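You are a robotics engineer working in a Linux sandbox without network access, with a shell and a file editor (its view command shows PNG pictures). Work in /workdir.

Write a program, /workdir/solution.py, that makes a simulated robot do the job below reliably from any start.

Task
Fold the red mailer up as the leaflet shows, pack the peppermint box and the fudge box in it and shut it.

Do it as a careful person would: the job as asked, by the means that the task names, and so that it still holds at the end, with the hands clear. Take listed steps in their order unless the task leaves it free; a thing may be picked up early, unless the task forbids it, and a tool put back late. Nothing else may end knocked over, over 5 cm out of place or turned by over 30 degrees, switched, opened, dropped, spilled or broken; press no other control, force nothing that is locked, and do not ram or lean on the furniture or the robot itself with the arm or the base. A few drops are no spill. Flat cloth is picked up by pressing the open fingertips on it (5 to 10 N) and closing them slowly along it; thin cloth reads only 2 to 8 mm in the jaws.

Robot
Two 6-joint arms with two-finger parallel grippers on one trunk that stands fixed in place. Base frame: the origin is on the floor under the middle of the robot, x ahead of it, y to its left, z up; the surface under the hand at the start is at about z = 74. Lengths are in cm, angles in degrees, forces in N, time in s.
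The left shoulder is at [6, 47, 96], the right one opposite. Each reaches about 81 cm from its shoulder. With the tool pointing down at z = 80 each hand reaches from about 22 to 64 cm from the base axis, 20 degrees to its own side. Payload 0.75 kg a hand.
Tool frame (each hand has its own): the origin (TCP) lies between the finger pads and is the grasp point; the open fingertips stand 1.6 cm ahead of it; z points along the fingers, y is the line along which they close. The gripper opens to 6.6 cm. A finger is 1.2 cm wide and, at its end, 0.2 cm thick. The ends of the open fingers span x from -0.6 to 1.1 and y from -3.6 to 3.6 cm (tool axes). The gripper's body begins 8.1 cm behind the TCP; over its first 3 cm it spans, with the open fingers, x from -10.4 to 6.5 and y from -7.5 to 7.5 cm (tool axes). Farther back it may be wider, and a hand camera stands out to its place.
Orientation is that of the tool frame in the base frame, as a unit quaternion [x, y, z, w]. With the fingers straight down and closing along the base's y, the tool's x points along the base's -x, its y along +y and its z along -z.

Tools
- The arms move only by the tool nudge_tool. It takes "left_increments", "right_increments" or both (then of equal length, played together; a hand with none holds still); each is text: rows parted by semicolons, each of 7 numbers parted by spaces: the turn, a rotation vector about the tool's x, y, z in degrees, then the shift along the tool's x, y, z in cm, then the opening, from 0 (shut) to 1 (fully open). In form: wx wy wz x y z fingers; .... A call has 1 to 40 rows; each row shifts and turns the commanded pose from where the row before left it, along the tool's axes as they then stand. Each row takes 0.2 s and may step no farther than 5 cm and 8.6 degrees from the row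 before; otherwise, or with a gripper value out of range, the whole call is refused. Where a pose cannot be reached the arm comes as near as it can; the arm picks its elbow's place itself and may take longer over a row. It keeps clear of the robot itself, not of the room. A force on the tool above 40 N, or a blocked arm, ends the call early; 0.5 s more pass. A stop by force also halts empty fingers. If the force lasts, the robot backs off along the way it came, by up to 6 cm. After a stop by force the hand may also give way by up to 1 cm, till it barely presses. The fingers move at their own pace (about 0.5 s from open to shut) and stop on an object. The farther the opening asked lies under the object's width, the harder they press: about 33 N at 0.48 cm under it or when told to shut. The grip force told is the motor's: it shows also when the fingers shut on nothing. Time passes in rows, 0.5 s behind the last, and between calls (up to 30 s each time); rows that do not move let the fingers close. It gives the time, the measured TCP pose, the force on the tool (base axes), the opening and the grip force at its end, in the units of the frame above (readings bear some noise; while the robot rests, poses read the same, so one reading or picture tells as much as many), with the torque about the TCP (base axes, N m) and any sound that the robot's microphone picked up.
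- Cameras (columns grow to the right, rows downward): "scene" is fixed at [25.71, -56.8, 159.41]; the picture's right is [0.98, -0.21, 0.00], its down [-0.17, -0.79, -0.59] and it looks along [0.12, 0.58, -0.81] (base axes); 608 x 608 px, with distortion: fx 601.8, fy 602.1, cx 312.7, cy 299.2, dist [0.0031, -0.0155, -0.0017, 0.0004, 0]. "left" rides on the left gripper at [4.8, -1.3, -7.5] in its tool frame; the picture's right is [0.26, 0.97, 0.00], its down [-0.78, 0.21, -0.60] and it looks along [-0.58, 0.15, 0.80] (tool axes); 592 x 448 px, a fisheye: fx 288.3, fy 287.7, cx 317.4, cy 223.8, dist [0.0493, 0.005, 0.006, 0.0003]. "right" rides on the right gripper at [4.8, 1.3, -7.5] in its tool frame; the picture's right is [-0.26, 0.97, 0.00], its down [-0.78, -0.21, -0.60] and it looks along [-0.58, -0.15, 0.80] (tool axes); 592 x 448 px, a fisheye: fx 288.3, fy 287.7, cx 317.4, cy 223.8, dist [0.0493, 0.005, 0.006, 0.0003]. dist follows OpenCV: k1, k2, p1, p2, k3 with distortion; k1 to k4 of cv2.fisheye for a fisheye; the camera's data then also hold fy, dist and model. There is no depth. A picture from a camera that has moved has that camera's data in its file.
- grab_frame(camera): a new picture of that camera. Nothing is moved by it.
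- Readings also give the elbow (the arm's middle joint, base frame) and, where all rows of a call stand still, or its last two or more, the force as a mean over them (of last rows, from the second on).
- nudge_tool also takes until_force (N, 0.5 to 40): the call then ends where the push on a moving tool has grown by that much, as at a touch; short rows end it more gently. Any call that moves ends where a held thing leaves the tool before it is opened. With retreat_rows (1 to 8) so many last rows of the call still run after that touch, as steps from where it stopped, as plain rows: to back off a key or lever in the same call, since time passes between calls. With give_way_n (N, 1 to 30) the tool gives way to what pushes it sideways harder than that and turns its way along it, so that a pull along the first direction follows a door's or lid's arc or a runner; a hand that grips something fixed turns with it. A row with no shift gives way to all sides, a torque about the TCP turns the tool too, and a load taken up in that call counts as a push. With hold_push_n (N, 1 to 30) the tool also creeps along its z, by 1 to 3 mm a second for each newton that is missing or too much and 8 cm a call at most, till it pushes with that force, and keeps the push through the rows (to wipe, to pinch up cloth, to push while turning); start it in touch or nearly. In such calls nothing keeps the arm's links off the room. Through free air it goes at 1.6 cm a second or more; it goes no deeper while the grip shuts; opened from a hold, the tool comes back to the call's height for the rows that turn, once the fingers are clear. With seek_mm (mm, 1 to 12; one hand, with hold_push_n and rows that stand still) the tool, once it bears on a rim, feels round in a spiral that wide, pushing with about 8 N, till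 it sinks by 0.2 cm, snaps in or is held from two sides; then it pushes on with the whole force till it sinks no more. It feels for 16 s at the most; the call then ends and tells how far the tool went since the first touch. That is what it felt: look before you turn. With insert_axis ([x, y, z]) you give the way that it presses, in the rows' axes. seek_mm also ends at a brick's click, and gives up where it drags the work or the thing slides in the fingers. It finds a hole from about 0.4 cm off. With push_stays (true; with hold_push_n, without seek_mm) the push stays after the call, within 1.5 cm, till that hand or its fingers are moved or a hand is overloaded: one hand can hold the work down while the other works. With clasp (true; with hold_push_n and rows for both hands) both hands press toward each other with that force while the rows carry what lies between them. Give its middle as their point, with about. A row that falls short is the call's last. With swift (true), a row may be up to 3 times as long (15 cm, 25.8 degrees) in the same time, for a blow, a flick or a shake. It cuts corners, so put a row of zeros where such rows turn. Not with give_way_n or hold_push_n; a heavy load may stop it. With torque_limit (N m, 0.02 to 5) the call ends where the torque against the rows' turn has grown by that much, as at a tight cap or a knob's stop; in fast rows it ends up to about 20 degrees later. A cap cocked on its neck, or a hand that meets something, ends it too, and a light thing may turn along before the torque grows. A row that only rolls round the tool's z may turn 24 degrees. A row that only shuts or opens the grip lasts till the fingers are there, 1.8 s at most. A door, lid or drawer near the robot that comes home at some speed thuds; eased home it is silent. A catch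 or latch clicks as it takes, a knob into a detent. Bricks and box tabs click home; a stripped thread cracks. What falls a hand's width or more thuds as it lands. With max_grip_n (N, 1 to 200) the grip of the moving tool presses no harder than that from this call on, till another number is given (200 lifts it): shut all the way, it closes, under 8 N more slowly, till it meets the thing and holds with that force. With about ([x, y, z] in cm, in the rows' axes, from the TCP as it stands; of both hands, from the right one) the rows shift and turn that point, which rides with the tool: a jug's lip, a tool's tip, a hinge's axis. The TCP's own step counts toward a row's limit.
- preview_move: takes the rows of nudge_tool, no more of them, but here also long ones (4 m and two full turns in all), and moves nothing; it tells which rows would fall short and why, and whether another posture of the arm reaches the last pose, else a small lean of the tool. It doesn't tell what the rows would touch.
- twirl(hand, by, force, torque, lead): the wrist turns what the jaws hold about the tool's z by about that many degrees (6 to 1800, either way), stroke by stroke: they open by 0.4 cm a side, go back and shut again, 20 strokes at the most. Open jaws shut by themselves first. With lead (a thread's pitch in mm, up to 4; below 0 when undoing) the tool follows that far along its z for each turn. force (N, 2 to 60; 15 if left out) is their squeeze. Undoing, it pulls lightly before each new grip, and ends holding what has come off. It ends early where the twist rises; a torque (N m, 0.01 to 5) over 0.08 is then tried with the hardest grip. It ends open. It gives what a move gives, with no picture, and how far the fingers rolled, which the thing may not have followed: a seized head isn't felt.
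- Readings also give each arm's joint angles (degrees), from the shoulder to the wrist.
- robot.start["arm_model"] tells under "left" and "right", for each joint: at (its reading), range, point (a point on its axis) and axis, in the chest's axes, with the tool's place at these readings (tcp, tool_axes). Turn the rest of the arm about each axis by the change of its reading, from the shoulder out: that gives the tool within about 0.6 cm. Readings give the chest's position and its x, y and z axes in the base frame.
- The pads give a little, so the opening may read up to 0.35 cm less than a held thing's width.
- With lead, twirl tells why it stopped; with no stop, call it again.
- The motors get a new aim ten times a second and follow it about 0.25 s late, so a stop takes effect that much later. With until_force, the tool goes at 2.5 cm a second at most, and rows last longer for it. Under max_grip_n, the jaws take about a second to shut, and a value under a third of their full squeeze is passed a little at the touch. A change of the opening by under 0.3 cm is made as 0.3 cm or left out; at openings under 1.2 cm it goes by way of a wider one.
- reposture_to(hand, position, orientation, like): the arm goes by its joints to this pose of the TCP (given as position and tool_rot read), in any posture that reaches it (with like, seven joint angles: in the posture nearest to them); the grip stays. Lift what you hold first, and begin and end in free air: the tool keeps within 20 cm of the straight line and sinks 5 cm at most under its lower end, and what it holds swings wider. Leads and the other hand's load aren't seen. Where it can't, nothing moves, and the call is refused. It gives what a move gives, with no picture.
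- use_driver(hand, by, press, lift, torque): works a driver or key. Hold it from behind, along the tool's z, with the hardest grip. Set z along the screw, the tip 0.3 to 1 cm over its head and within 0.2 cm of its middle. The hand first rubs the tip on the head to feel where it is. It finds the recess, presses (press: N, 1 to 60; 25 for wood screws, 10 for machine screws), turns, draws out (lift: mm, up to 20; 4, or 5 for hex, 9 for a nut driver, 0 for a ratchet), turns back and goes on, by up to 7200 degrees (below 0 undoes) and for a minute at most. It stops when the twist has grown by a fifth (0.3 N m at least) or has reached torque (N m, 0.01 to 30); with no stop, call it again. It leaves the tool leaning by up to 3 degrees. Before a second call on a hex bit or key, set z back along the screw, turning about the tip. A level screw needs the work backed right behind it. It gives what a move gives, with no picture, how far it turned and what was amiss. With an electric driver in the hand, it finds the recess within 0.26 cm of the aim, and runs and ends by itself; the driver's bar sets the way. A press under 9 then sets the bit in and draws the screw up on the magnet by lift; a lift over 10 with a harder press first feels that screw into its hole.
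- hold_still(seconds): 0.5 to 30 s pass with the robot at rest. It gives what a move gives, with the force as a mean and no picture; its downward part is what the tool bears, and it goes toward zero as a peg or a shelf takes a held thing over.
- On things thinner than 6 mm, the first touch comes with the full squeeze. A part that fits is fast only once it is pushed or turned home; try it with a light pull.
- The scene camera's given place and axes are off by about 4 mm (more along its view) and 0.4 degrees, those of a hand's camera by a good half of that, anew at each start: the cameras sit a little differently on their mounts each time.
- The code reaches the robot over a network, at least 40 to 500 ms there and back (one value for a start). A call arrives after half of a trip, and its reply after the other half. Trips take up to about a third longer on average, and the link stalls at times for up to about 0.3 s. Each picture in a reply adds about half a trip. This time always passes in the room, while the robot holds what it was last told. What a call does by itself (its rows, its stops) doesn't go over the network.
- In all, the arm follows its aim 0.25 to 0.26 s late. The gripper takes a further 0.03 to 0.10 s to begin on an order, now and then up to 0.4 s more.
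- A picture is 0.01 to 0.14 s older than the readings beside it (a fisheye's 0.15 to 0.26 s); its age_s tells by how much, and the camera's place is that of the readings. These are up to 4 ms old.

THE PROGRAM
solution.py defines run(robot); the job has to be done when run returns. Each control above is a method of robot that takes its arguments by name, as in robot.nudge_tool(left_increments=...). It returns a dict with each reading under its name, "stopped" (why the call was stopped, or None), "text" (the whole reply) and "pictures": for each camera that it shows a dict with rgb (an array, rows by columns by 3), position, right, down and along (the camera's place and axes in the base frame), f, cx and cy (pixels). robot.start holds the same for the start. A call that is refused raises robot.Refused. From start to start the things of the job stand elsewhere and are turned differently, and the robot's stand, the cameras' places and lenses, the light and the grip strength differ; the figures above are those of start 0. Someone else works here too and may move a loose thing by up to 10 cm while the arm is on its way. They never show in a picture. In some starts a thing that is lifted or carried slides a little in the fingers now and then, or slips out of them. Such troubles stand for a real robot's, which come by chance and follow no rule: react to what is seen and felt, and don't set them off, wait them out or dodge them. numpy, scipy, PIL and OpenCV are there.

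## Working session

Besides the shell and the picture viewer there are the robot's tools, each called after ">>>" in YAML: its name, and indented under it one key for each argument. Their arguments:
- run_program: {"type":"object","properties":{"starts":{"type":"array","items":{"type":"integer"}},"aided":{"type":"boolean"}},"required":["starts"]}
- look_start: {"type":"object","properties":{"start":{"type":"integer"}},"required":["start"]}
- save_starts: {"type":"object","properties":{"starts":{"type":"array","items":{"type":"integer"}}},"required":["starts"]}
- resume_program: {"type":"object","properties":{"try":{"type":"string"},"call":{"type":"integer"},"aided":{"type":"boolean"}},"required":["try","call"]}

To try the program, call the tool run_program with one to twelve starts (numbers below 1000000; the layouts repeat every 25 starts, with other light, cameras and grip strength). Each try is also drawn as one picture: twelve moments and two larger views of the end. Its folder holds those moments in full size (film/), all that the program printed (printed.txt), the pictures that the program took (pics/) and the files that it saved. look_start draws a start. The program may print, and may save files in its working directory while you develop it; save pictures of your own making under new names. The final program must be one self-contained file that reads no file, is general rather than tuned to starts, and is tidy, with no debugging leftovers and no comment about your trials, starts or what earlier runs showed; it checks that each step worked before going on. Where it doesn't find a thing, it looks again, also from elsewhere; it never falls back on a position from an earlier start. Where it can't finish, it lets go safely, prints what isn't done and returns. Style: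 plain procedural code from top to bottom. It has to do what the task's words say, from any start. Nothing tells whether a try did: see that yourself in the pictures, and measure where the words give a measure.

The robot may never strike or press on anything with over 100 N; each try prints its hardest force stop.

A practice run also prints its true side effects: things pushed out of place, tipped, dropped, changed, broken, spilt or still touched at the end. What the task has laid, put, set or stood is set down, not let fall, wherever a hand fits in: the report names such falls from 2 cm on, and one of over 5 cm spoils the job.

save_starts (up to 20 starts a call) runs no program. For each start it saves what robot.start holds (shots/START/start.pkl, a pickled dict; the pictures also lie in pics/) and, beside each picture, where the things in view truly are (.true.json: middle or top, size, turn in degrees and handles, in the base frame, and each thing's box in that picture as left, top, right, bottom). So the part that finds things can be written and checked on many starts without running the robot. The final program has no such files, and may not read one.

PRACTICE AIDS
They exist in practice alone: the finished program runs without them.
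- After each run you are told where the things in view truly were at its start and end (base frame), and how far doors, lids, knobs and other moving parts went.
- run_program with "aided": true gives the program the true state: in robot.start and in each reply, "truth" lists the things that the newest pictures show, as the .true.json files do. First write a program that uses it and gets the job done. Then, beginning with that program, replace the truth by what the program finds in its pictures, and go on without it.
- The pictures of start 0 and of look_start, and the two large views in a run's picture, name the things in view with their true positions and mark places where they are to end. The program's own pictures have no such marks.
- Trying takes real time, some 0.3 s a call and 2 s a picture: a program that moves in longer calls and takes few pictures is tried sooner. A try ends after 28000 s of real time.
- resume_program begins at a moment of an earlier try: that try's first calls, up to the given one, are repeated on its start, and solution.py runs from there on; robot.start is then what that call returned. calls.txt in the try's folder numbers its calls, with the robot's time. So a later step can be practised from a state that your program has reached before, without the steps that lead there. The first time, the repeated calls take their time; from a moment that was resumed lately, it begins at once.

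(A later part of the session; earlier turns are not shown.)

```bash
cd /workdir; ls; ls runs | tail -20; wc -l src/*.py exp.py
```

```text
exp.py
exp2.py
exp_main.py
fits.pkl
kin.py
lg.sh
mk.sh
off.py
old
pics
poses.pkl
rect.py
runs
shots
sm.sh
solution.py
src
start0
t.png
t.py
t1.py
t2.py
t_fit.py
vis.py
057_start7
058_start7
059_start7
060_start7
061_start0
061_start11
061_start13
061_start16
061_start22
061_start3
061_start7
061_start8
062_start0
062_start11
062_start13
062_start16
062_start22
062_start3
062_start7
062_start8
   79 src/a_kin.py
  168 src/b_move.py
  304 src/c_see.py
   24 src/d_survey.py
   89 src/dev.py
   62 src/e_hold.py
  215 src/e_sweets.py
  335 src/f_fold.py
  105 src/g_shut.py
   65 exp.py
 1446 total
```

```bash
cd /workdir; cat src/a_kin.py src/b_move.py
```

```text
import cv2
import numpy as np
from scipy.ndimage import map_coordinates
from scipy.spatial.transform import Rotation as Rot

A = np.array
RAD = np.pi / 180
HANDS = ('left', 'right')
SIDE = {'left': 1, 'right': -1}
S = {}


class Trouble(Exception):
    """A step that could not be done."""


# ---------------------------------------------------------------- arm geometry
UPPER, FORE, WRIST, BEND = 30.594, 30.0, 19.95, np.arctan2(6, 30)
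TIP, JAW = 1.6, 3.3


def unit(v):
    return A(v, float) / np.linalg.norm(v)


def rx(a):
    return A([[1, 0, 0], [0, np.cos(a), -np.sin(a)], [0, np.sin(a), np.cos(a)]])


def ry(a):
    return A([[np.cos(a), 0, np.sin(a)], [0, 1, 0], [-np.sin(a), 0, np.cos(a)]])


def rz(a):
    return A([[np.cos(a), -np.sin(a), 0], [np.sin(a), np.cos(a), 0], [0, 0, 1]])


def turn_of(R):
    return Rot.from_matrix(R).as_rotvec()


def turned(w):
    return Rot.from_rotvec(w).as_matrix()


def chain(hand, q):
    """TCP, tool axes, and a point and the axis of each joint."""
    s, shoulder = SIDE[hand], S['shoulder'][hand]
    R1 = rz(-s * q[0])
    elbow = shoulder + UPPER * (R1 @ ry(q[1] + BEND))[:, 2]
    R3 = R1 @ ry(q[1] + q[2])
    wrist = elbow + FORE * R3[:, 2]
    R4 = R3 @ rz(-s * q[3])
    R = R4 @ ry(q[4]) @ rz(-s * q[5])
    points = A([shoulder, shoulder, elbow, wrist, wrist, wrist])
    axes = A([[0, 0, -s], R1[:, 1], R1[:, 1], -s * R3[:, 2], R4[:, 1], -s * R[:, 2]])
    return wrist + WRIST * R[:, 2], R, points, axes


def jacobian(hand, q, point):
    points, axes = chain(hand, q)[2:]
    return np.vstack([np.cross(axes, point - points).T, axes.T])


def joints_for(hand, p, R):
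    """Joint angles for a TCP pose, elbow up and wrist bent forward."""
    s = SIDE[hand]
    w = p - WRIST * R[:, 2] - S['shoulder'][hand]
    d = np.linalg.norm(w)
    if d > UPPER + FORE - 0.2:
        raise Trouble('a place is out of reach of the %s hand' % hand)
    swing, slope = np.arctan2(w[1], w[0]), np.arctan2(np.hypot(w[0], w[1]), w[2])
    upper = slope - np.arccos((UPPER ** 2 + d * d - FORE ** 2) / (2 * UPPER * d))
    fore = slope + np.arccos((FORE ** 2 + d * d - UPPER ** 2) / (2 * FORE * d))
    W = (rz(swing) @ ry(fore)).T @ R
    return A([-s * swing, upper - BEND, fore - upper + BEND, -s * np.arctan2(W[1, 2], W[0, 2]),
              np.arccos(np.clip(W[2, 2], -1, 1)), -s * np.arctan2(W[2, 1], -W[2, 0])])


# ---------------------------------------------------------------- moving
# A stance is (point between the fingertips, tool axes, opening, push) in the mailer's frame:
# origin under the middle of its floor, u toward the lid, v to the left, z up.
STIFFNESS = A([280, 430, 700, 90, 180, 50]) / RAD
LOWEST, HIGHEST = A([-170, -100, 5, -170, 7, -170]) * RAD, A([170, 68, 172, 170, 122, 170]) * RAD
LAG_UP = A([0.2, 0.7, 0.5, 0.2, 0.25, 0.2]) * RAD
LAG_DOWN = A([-0.2, -1.15, -0.55, -0.3, -0.28, -0.15]) * RAD


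def read_pose(hand):
    r = S['reading']
    return A(r[hand + '_position'], float), Rot.from_quat(r[hand + '_tool_rot']).as_matrix()


def read_joints(hand):
    return joints_for(hand, *read_pose(hand))


def set_up(robot):
    start = robot.start
    S.update(robot=robot, reading=dict(start), origin=A([0., 0, 74]), axes=np.eye(3), shoulder={}, arm={},
             scene_shift=np.zeros(6), fold=dict.fromkeys(PANELS, 0))
    for hand in HANDS:
        S['shoulder'][hand] = A(start['arm_model'][hand]['point'][1]) + np.round(start['chest position'], 1)
        S['arm'][hand] = dict(offset=np.zeros(6), mount=np.zeros(6), up=LAG_UP.copy(), down=LAG_DOWN.copy(),
                              opening=1.0)
    take_readings_as_aim()


def take_readings_as_aim():
    for hand in HANDS:
        S['arm'][hand].update(sent=read_pose(hand), aim=read_joints(hand), driven=read_joints(hand), way=np.zeros(6),
                              push=np.zeros(3))


def stance_of(hand, q):
    p, R = chain(hand, q + S['arm'][hand]['offset'])[:2]
    arm = S['arm'][hand]
    return S['axes'].T @ (p + TIP * R[:, 2] - S['origin']), S['axes'].T @ R, arm['opening'], arm['push']


def where(hand):
    return stance_of(hand, read_joints(hand))


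def aimed(hand):
    return stance_of(hand, S['arm'][hand]['aim'])


def motor_angles(hand, p, R):
    R = S['axes'] @ R
    q = joints_for(hand, S['origin'] + S['axes'] @ p - TIP * R[:, 2], R) - S['arm'][hand]['offset']
    if np.any(q < LOWEST) or np.any(q > HIGHEST):
        raise Trouble('the %s arm cannot take a posture: %s' % (hand, np.round(q / RAD)))
    return q


def row_to(hand, q, opening, push):
    """The row that takes the joints to q, led by their friction and by the wanted push."""
    arm = S['arm'][hand]
    p, R = chain(hand, q)[:2]
    bend = jacobian(hand, q, p + TIP * R[:, 2])[:3].T @ (S['axes'] @ push) / STIFFNESS
    arm['way'] = np.clip(arm['way'] + (q + bend - arm['driven']) / (0.06 * RAD), -1, 1)
    lead = arm['down'] + (arm['up'] - arm['down']) * (arm['way'] + 1) / 2
    p, R = chain(hand, q + lead + bend)[:2]
    p0, R0 = arm['sent']
    w, d = turn_of(R0.T @ R), R0.T @ (p - p0)
    w, d = w / max(1, np.linalg.norm(w) / (8.4 * RAD)), d / max(1, np.linalg.norm(d) / 4.9)
    arm.update(sent=(p0 + R0 @ d, R0 @ turned(w)), aim=q, driven=q + bend, opening=opening, push=push)
    return ' '.join('%.4f' % x for x in (*w / RAD, *d, opening))


def heed(reply):
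    """Keeps a reply's readings and counts the clicks heard."""
    S['reading'].update(reply)
    S['clicks'] = S.get('clicks', 0) + (reply.get('heard') or '').count('click')
    note_heard(reply)
    return reply


def send(rows, **options):
    """Plays rows; False if the robot stopped short."""
    count = len(next(iter(rows.values())))
    for first in range(0, count, 40):
        reply = heed(S['robot'].nudge_tool(**{hand + '_increments': ';'.join(rows[hand][first:first + 40])
                                              for hand in rows}, **options))
        note_call(reply, rows)
        if reply['stopped'] or 'out of reach' in reply['text']:
            note('stop', reply['stopped'], [l for l in reply['text'].split('\n') if 'command' in l or 'reach' in l])
            take_readings_as_aim()
            return False
    return True


def between(hand, a, b, t):
    """Joint angles part of the way from a to b: the wrist turns evenly while the fingertips go straight."""
    point = (1 - t) * stance_of(hand, a)[0] + t * stance_of(hand, b)[0]
    q = a + t * (b - a)
    for _ in range(3):
        tip = stance_of(hand, q)[0]
        q[:3] += np.linalg.solve(jacobian(hand, q, S['origin'] + S['axes'] @ tip)[:3, :3], S['axes'] @ (point - tip))
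    return q


def move(step=2.5, squeeze=None, **paths):
    """Takes each named hand through its stances; paths of equal length run in step."""
    paths = {hand: [aimed(hand)] + (path if isinstance(path, list) else [path]) for hand, path in paths.items()}
    angles = {hand: [S['arm'][hand]['aim']] + [motor_angles(hand, *st[:2]) for st in path[1:]]
              for hand, path in paths.items()}
    rows = {hand: [] for hand in paths}
    for leg in range(1, max(len(path) for path in paths.values())):
        ends = {hand: (min(leg, len(path)) - 1, min(leg, len(path) - 1)) for hand, path in paths.items()}
        n = int(np.ceil(max(max(np.linalg.norm(paths[hand][j][0] - paths[hand][i][0]) / step, 0.5,
                                np.linalg.norm(angles[hand][j] - angles[hand][i]) / (5.5 * RAD))
                            for hand, (i, j) in ends.items()) - 1e-6))
        for hand, (i, j) in ends.items():
            a, b = paths[hand][i], paths[hand][j]
            for t in np.arange(1, n + 1) / n:
                q = between(hand, angles[hand][i], angles[hand][j], t)
                rows[hand].append(row_to(hand, q, a[2] + t * (b[2] - a[2]), a[3] + t * (b[3] - a[3])))
    return send(rows, **({} if squeeze is None else {'max_grip_n': squeeze}))


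def settle(*hands, within=0.08, tries=3):
    """In free air: relearns each joint's lag and closes what is left of the way."""
    for attempt in range(tries + 1):
        rows = {}
        for hand in hands:
            arm, q = S['arm'][hand], read_joints(hand)
            miss = arm['aim'] - q
            lag = joints_for(hand, *arm['sent']) - q
            clipped = (lag < LAG_DOWN - 1.2 * RAD) | (lag > LAG_UP + 1.2 * RAD)
            if clipped.any():
                note('desync', hand, lag / RAD)
                lag = np.where(clipped, np.clip(lag, arm['down'], arm['up']), lag)
                arm['sent'] = chain(hand, q + lag)[:2]
            arm['up'] = np.where(arm['way'] > 0.99, arm['up'] + np.clip(lag - arm['up'], -0.01, 0.01) * 0.8, arm['up'])
            arm['down'] = np.where(arm['way'] < -0.99, arm['down'] + np.clip(lag - arm['down'], -0.01, 0.01) * 0.8,
                                   arm['down'])
            if np.linalg.norm(where(hand)[0] - aimed(hand)[0]) > within and attempt < tries:
                arm['way'] = np.where(np.abs(miss) > 0.04 * RAD, np.sign(miss), arm['way'] * 0.9)
                rows[hand] = [row_to(hand, arm['aim'], arm['opening'], arm['push'])]
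        if not rows:
            return
        send(rows)


def tool(z, y):
    """Tool axes with the fingers along z, closing as nearly along y as can be."""
    z = unit(z)
    y = unit(A(y) - z * (A(y) @ z))
    return np.stack([np.cross(y, z), y, z], 1)


def stance(point, R, opening=0.0, finger=0, push=(0, 0, 0)):
    """The stance that has the tip of one finger (+1, -1 along the tool's y; 0: between them) at point."""
    return A(point, float) - finger * JAW * opening * R[:, 1], R, opening, A(push, float)


def pressing(hand, push):
    """The stance that stays where the hand is and pushes."""
    return (*where(hand)[:3], A(push, float))


def wait(seconds):
    heed(S['robot'].hold_still(seconds=seconds))
```

```bash
cd /workdir; cat src/c_see.py src/d_survey.py src/e_hold.py
```

```text
# ---------------------------------------------------------------- the mailer's shape
CARD = 0.3
FLOOR, WALL, EAR, SIDE_WALL, WING = 5.65, 6.31, 9.49, 9.82, 8.7


def both_halves(points):
    return points + [(u, -v) for u, v in points[::-1]]


def panel_table():
    """For each panel of the flat blank: its parent, a point of its crease, its outward direction, its outline."""
    table = {'floor': (None, (FLOOR, 0), (-1, 0), both_halves([(-FLOOR, SIDE_WALL), (FLOOR, SIDE_WALL)])),
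             'front': ('floor', (-FLOOR, 0), (-1, 0), both_halves([(-11.97, 9.7), (-FLOOR, 9.7)])),
             'back': ('floor', (FLOOR, 0), (1, 0), both_halves([(FLOOR, 9.7), (11.96, 9.7)])),
             'lid': ('back', (11.96, 0), (1, 0), both_halves([(11.96, 8.9), (23, 8.9)])),
             'flap': ('lid', (23, 0), (1, 0),
                      both_halves([(23, 8.36), (26.75, 8.35), (27.56, 7.99), (28.48, 7.18), (28.8, 6.37)]))}
    ear = [(5.95, EAR), (5.95, 14.4), (6.3, 14.87), (10.17, 14.87), (11.57, 12.45), (11.76, 9.81), (11.76, EAR)]
    wing = [(12.1, WING), (12.34, 9.82), (12.95, 11), (13.94, 12.2), (16.82, 14.25), (20.44, 14.23), (22.41, WING)]
    for hand, s in SIDE.items():
        for name, parent, crease, outline in (
                ('front ear', 'front', EAR, [(-u, v) for u, v in ear]), ('back ear', 'back', EAR, ear),
                ('wing', 'lid', WING, wing),
                ('outer', 'floor', SIDE_WALL, [(-5.84, SIDE_WALL), (-5.81, 16.13), (5.81, 16.13), (5.84, SIDE_WALL)]),
                ('top', hand + ' outer', 16.13, [(-5.42, 16.13), (-5.4, 16.8), (5.4, 16.8), (5.42, 16.13)]),
                ('inner', hand + ' top', 16.8, [(-5.38, 16.8), (-5.12, 23.07), (5.12, 23.07), (5.38, 16.8)])):
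            table[hand + ' ' + name] = parent, (0, s * crease), (0, s), [(u, s * v) for u, v in outline]
    return table


def rim_of(outline):
    """Points round a panel's two faces, and the rim's direction at each."""
    points, ways = [], []
    for a, b in zip(A(outline), np.roll(outline, -1, 0)):
        n = int(np.linalg.norm(b - a) / 0.5) + 1
        points += [a + (b - a) * i / n for i in range(n)]
        ways += [unit(b - a) * (0 < i < n and n > 2) for i in range(n)]
    return (A([[*p, z] for z in (0, CARD) for p in points]), A([[*w, 0] for z in (0, CARD) for w in ways]))


PANELS = panel_table()
RIMS = {name: rim_of(PANELS[name][3]) for name in PANELS}


def panel_frames(fold):
    """Turn and shift of each panel from its place in the flat blank, for crease angles in degrees."""
    frames = {None: (np.eye(3), np.zeros(3))}
    for name, (parent, crease, outward, _) in PANELS.items():
        R0, t0 = frames[parent]
        R, pivot = turned(A([outward[1], -outward[0], 0]) * fold.get(name, 0) * RAD), A([*crease, CARD / 2])
        frames[name] = R0 @ R, t0 + R0 @ (pivot - R @ pivot)
    return frames


def on_panel(name, point, **changed):
    """Where a point of the flat blank is, with the creases as known or as changed."""
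    R, t = panel_frames({**S['fold'], **changed})[name]
    return R @ A(point, float) + t


def rim_points(fold):
    frames = panel_frames(fold)
    return (np.vstack([points @ frames[name][0].T + frames[name][1] for name, (points, _) in RIMS.items()]),
            np.vstack([ways @ frames[name][0].T for name, (_, ways) in RIMS.items()]))


def place_mailer(x, y, angle):
    S['origin'], S['axes'] = A([x, y, S['origin'][2]]), rz(angle)


def mailer_place():
    return A([*S['origin'][:2], np.arctan2(S['axes'][1, 0], S['axes'][0, 0])])


# ---------------------------------------------------------------- seeing
def pixels(cam, q):
    """Picture places of points given in the camera's axes."""
    d = cam['dist']
    if cam['model'] == 'fisheye':
        r = np.hypot(q[..., 0], q[..., 1]) + 1e-9
        a = np.arctan2(r, q[..., 2])
        b = np.minimum(a, 1.5) ** 2
        k = a * (1 + b * (d[0] + b * (d[1] + b * (d[2] + b * d[3])))) / r
        x, y = q[..., 0] * k, q[..., 1] * k
    else:
        x, y = q[..., 0] / q[..., 2], q[..., 1] / q[..., 2]
        r2 = np.minimum(x * x + y * y, 2)
        k = 1 + d[0] * r2 + d[1] * r2 ** 2 + d[4] * r2 ** 3
        x, y = x * k + 2 * d[2] * x * y + d[3] * (r2 + 2 * x * x), y * k + d[2] * (r2 + 2 * y * y) + 2 * d[3] * x * y
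    return np.stack([cam['f'] * x + cam['cx'], cam['fy'] * y + cam['cy']], -1)


def camera_pose(view):
    """Where the camera truly was, in the base frame, by the calibration so far."""
    p = A(view['position'], float)
    R = Rot.from_matrix(np.stack([view['right'], view['down'], view['along']], 1)).as_matrix()
    if view['name'] == 'scene':
        shift = S['scene_shift']
        return p + shift[:3], turned(shift[3:]) @ R
    arm = S['arm'][view['name']]
    p0, R0 = chain(view['name'], view['q'])[:2]
    p1, R1 = chain(view['name'], view['q'] + arm['offset'])[:2]
    p, R = p1 + R1 @ R0.T @ (p - p0), R1 @ R0.T @ R
    return p + R @ arm['mount'][:3], R @ turned(arm['mount'][3:])


def camera_at_mailer(view):
    p, R = camera_pose(view)
    return S['axes'].T @ (p - S['origin']), S['axes'].T @ R


def prepared(picture, name):
    """The picture with maps of what is red and of what is too light to be the robot."""
    view = dict(picture, name=name, q=None if name == 'scene' else read_joints(name))
    rgb = view['rgb'].astype(np.float32)
    view['red'] = cv2.GaussianBlur((rgb[..., 0] - np.maximum(rgb[..., 1], 0.9 * rgb[..., 2])) / (rgb[..., 0] + 25),
                                   (0, 0), 0.7)
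    grey, card = rgb.mean(2), view['red'] > 0.35
    view['light'] = (grey > 0.75 * (np.median(grey[card]) if card.any() else 70)).astype(np.float32)
    view['votes'] = np.where(view['red'] > 0.33, 1, -view['light'] * (view['red'] < 0.25))
    return view


def look(*names):
    wait(0.5)
    views = []
    for name in names:
        reply = heed(S['robot'].grab_frame(camera=name))
        views.append(prepared(reply['pictures'][name], name))
    return views


def sample(image, uv):
    return map_coordinates(image, [uv[..., 1], uv[..., 0]], order=1, mode='constant', cval=np.nan)


def find_blank(views):
    """Slides the flat blank's shape over a plan of what is red; returns how well it fits."""
    cell = 0.5
    X, Y = np.meshgrid(np.arange(-10, 90, cell), np.arange(-60, 60, cell), indexing='ij')
    table = np.stack([X, Y, np.full(X.shape, S['origin'][2] + CARD)], -1)
    votes = np.zeros(X.shape, np.float32)
    for view in views:
        p, R = camera_pose(view)
        q = (table - p) @ R
        votes += (q[..., 2] > 1) * np.nan_to_num(sample(view['votes'], pixels(view, q)))
    votes = np.clip(votes, -1, 1)
    best = (-np.inf,)
    for angle in np.arange(-180, 180, 3) * RAD:
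        shape = np.zeros((133, 133), np.float32)
        for panel in PANELS.values():
            cv2.fillPoly(shape, [np.round((panel[3] @ rz(angle)[:2, :2].T)[:, ::-1] / cell + 66).astype(np.int32)], 1)
        shape = 2 * shape - cv2.dilate(shape, np.ones((9, 9)))
        score = cv2.matchTemplate(votes, shape, cv2.TM_CCORR) / np.abs(shape).sum()
        i, j = np.unravel_index(score.argmax(), score.shape)
        best = max(best, (score[i, j], X[i + 66, 0], Y[0, j + 66], angle))
    place_mailer(*best[1:])
    return best[0]


def drawn(view, uv):
    """The mailer's shape in the picture, from the picture places of its rim points."""
    mask, first = np.zeros(view['red'].shape, np.uint8), 0
    for points, _ in RIMS.values():
        under, over = np.round(uv[first:first + len(points)] * 16).astype(np.int32).reshape(2, -1, 2)
        first += len(points)
        for shape in ([under], [over], [under, over]):
            cv2.fillPoly(mask, shape, 1, shift=4)
    return mask.astype(np.float32)


def red_edges(view, p, R, reach):
    """Rim points that stand against the background, where red ends near each, and the edge's normal."""
    points, ways = rim_points(S['fold'])
    uv = pixels(view, (points - p) @ R)
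    mask = drawn(view, uv)
    along = pixels(view, (points + 0.05 * ways - p) @ R) - uv
    n = along[:, ::-1] * [1, -1] / (np.linalg.norm(along, axis=1)[:, None] + 1e-9)
    n *= np.sign(sample(mask, uv - 2 * n) - sample(mask, uv + 2 * n))[:, None]
    n = np.nan_to_num(n)
    chosen = np.flatnonzero((sample(mask, uv + 1.5 * n) < 0.3) & (sample(mask, uv + 5 * n) < 0.1)
                            & (sample(mask, uv - 4 * n) > 0.9))
    uv, n = uv[chosen], n[chosen]
    s = np.arange(-reach - 3, reach + 3.01, 0.5)
    lines = uv[:, None] + s[None, :, None] * n[:, None]
    red, light = sample(view['red'], lines), np.nan_to_num(sample(view['light'], lines))
    drop = np.nan_to_num(red[:, :-8] - red[:, 8:]) * (light[:, 8:] > 0.5) * (np.nan_to_num(red[:, :-8]) > 0.3)
    i, j = np.arange(len(uv)), np.argmax(drop * (1 - 0.3 * np.abs(s[4:-4]) / (reach + 3)), 1)
    near = red[i[:, None], np.clip(j[:, None] + np.arange(-1, 10), 0, len(s) - 1)]
    share = np.clip((near - near[:, -1:]) / (near[:, :1] - near[:, -1:] + 1e-9), 0, 1)
    offset = s[j + 4] - 2.75 + 0.5 * share.sum(1)
    found = (drop[i, j] > 0.2) & np.isfinite(offset)
    return chosen[found], (uv + np.nan_to_num(offset)[:, None] * n)[found], n[found]


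def edge_misses(view, p, R, points):
    chosen, uv, n = view['edges']
    return ((pixels(view, (points[chosen] - p) @ R) - uv) * n).sum(1)


def robust_fit(misses, x, spread, scale, rounds=4):
    """Gauss-Newton on misses(x), blind to misses far over scale, with x held near 0 by its spread."""
    prior = np.diag(1 / A(spread) ** 2)
    for _ in range(rounds):
        r = misses(x)
        J = np.stack([(misses(x + 1e-5 * e) - r) / 1e-5 for e in np.eye(len(x))], 1)
        w = 1 / (1 + (r / scale) ** 2) / scale ** 2
        x = x - np.linalg.solve(J.T @ (J * w[:, None]) + prior, J.T @ (w * r) + prior @ x)
    return x


def match_blank(view):
    """Fits the camera's pose to the flat blank and keeps the edges that agree; False if too few do."""
    p, R = camera_at_mailer(view)
    points, x = rim_points(S['fold'])[0], np.zeros(6)

    def misses(x):
        return edge_misses(view, p + x[:3], turned(x[3:]) @ R, points)
    for reach in (36, 30, 20, 12, 8, 5, 3, 3):
        view['edges'] = red_edges(view, p + x[:3], turned(x[3:]) @ R, reach)
        if len(view['edges'][0]) < 30:
            return False
        x = robust_fit(misses, x, [1.5, 1.5, 1, 0.06, 0.06, 0.06], reach / 4)
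    close = np.abs(misses(x)) < 0.8
    view['edges'] = [column[close] for column in view['edges']]
    return close.sum() >= 70 and close.mean() > 0.7


def calibrate(groups):
    """Fits joint offsets, camera mounts and the blank's place in each group of views."""
    places, points = A([place for place, views in groups]), rim_points(S['fold'])[0]

    def misses(x):
        for i, hand in enumerate(HANDS):
            S['arm'][hand].update(offset=x[12 * i:12 * i + 6], mount=x[12 * i + 6:12 * i + 12])
        S['scene_shift'] = x[24:30]
        result = []
        for place, (_, views) in zip(places + x[30:].reshape(-1, 3), groups):
            place_mailer(*place)
            result += [edge_misses(view, *camera_at_mailer(view), points) for view in views]
        return np.concatenate(result)
    arm = [0.7 * RAD] * 3 + [2 * RAD] * 3 + [0.2] * 3 + [0.2 * RAD] * 3
    spread = arm + arm + [0.6] * 3 + [0.4 * RAD] * 3 + [5, 5, 0.2] * len(groups)
    x = np.zeros(len(spread))
    for scale in (20, 5, 1.5):
        x = robust_fit(misses, x, A(spread) / 4, scale, rounds=2)
    return np.median(np.abs(misses(x)))


def overlap(views, fold):
    """How much red, less background, the mailer's shape covers with these crease angles."""
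    points, score = rim_points(fold)[0], 0
    for view in views:
        p, R = camera_at_mailer(view)
        score += (drawn(view, pixels(view, (points - p) @ R)) * view['votes']).sum()
    return score


def scan(views, name, angles):
    """Sets a crease to the angle that suits the pictures best."""
    S['fold'][name] = max(angles, key=lambda angle: overlap(views, {**S['fold'], name: angle}))


def fit_roughly(views, creases=()):
    """Shifts and turns the mailer, and bends the named creases, step by step while its shape covers more red."""
    place, fold = mailer_place(), dict(S['fold'])

    def score(x):
        place_mailer(*(place + x[:3] * [1, 1, 3 * RAD]))
        S['fold'].update({name: fold[name] + 5 * change for name, change in zip(creases, x[3:])})
        return overlap(views, S['fold']) - 12 * x @ x
    x = np.zeros(3 + len(creases))
    best = score(x)
    for size in (2, 1, 0.5, 0.25):
        for _ in range(8):
            before = best
            for change in np.vstack([np.eye(len(x)), -np.eye(len(x))]) * size:
                tried = score(x + change)
                if tried > best:
                    best, x = tried, x + change
            if best == before:
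                break
    score(x)


def fit_mailer(views, creases=(), reaches=(24, 16, 10, 6, 4, 3)):
    """Fits the mailer's place and the named creases to the pictures; returns the share of edges that agree."""
    place, fold = mailer_place(), dict(S['fold'])
    cameras = [camera_pose(view) for view in views]

    def misses(x):
        place_mailer(*(place + x[:3]))
        S['fold'].update({name: fold[name] + change / RAD for name, change in zip(creases, x[3:])})
        points = rim_points(S['fold'])[0] @ S['axes'].T + S['origin']
        return np.concatenate([edge_misses(view, *camera, points) for view, camera in zip(views, cameras)])
    x = np.zeros(3 + len(creases))
    for reach in reaches:
        for view in views:
            view['edges'] = red_edges(view, *camera_at_mailer(view), reach)
        x = robust_fit(misses, x, [0.4, 0.4, 0.03] + [0.06] * len(creases), max(reach / 4, 1.2), rounds=3)
        close = np.abs(misses(x)) < 2
    return close.sum() / (len(close) + 10)


# ---------------------------------------------------------------- finding the mailer
def leaning(hand, lean, swing=0, roll=0):
    """Tool axes leaning in from the hand's own side, swung forward about z and rolled about the fingers."""
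    s = SIDE[hand]
    return rz(s * swing * RAD) @ rx(-s * lean * RAD) @ np.diag([-1., 1, -1]) @ rz(-s * roll * RAD)


def survey():
    views = [prepared(picture, name) for name, picture in S['robot'].start['pictures'].items()]
    note('find', find_blank(views), mailer_place())
    views = []
    for u, v, z, lean, swing, roll in ((0, 13, 22, 15, 0, 0), (6, 12, 12, 25, 25, 40), (-2, 14, 9, 20, -10, 90),
                                       (2, 18, 8, 45, -25, 30), (9, 16, 10, 20, 0, -25), (0, 10, 11, 15, 60, 0),
                                       (1, 14, 14, 40, -30, 80)):
        centre = S['axes'] @ [u, 0, 0]
        move(**{hand: stance(S['axes'].T @ (centre + [0, SIDE[hand] * v, z]), S['axes'].T @ leaning(hand, lean, swing, roll), 1)
                for hand in HANDS}, step=3.5)
        settle(*HANDS, tries=0)
        views += [view for view in look(*HANDS) if match_blank(view)]
    views += [view for view in look('scene') if match_blank(view)]
    keep('survey', views)
    note('calibrated', [len(v['edges'][0]) for v in views], calibrate([(mailer_place(), views)]), mailer_place() / [1, 1, RAD], [S['arm'][h]['offset'] / RAD for h in HANDS])


# ---------------------------------------------------------------- holding and dragging the mailer
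UP = A([0., 0, 1])


def shifted(st, by, push=(0, 0, 0), opening=None):
    return st[0] + by, st[1], st[2] if opening is None else opening, A(push, float)


def press_down(force, **stances):
    """Sets shut fingertips down on their points from above and keeps them pressed there."""
    move(**{hand: shifted(st, 1.2 * UP) for hand, st in stances.items()})
    move(step=0.3, **{hand: shifted(st, 0.45 * UP) for hand, st in stances.items()})
    move(step=0.1, **{hand: shifted(st, -0.1 * UP) for hand, st in stances.items()})
    return move(step=0.05, **{hand: pressing(hand, -force * UP) for hand in stances})


def lift_off(*hands, by=3):
    move(step=0.5, **{hand: [shifted(where(hand), 0 * UP), shifted(where(hand), UP)] for hand in hands})
    move(**{hand: shifted(aimed(hand), (by - 1) * UP) for hand in hands})


def drag(goal):
    """Slides the flat mailer to a place (x, y, angle) under two fingertips."""
    place = mailer_place()
    v = 12.3 if S['fold']['left back ear'] + S['fold']['right back ear'] < 10 else 12.5
    u = 8.5 if S['fold']['left back ear'] + S['fold']['right back ear'] < 10 else 2
    press_down(7, **{hand: stance([u, SIDE[hand] * v, CARD + 0.05], S['axes'].T @ leaning(hand, 25))
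                     for hand in HANDS})
    paths = {}
    for hand in HANDS:
        p, R, opening, push = aimed(hand)
        paths[hand] = []
        for x, y, angle in np.linspace(place, goal, 6)[1:]:
            there = A([x, y, S['origin'][2]]) + rz(angle) @ p
            paths[hand].append((S['axes'].T @ (there - S['origin']), R, opening, push))
    move(step=0.8, **paths)
    lift_off(*HANDS)
    place_mailer(*goal)


def locate(u):
    """Looks at the flat mailer from both sides and fits its place; searches anew if it is not where it was."""
    for attempt in range(3):
        move(step=3.5, **{hand: stance([u, SIDE[hand] * 13, 14], S['axes'].T @ leaning(hand, 20), 1) for hand in HANDS})
        settle(*HANDS, tries=0)
        views, before = look(*HANDS), mailer_place()
        fit_roughly(views)
        agree = fit_mailer(views)
        belief('located %.2f' % agree); state('   ', []); keep('locate', views)
        if agree > 0.8 and np.linalg.norm((mailer_place() - before)[:2]) < 4:
            return views
        if agree <= 0.8:
            find_blank(views + look('scene'))
    raise Trouble('the mailer is not to be seen')


def bring_to(goal):
    for attempt in range(4):
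        if np.all(np.abs(mailer_place() - goal) < [0.8, 1.2, 2.5 * RAD] * A(1 + attempt / 3)):
            return
        drag(goal)
        locate(6)
```

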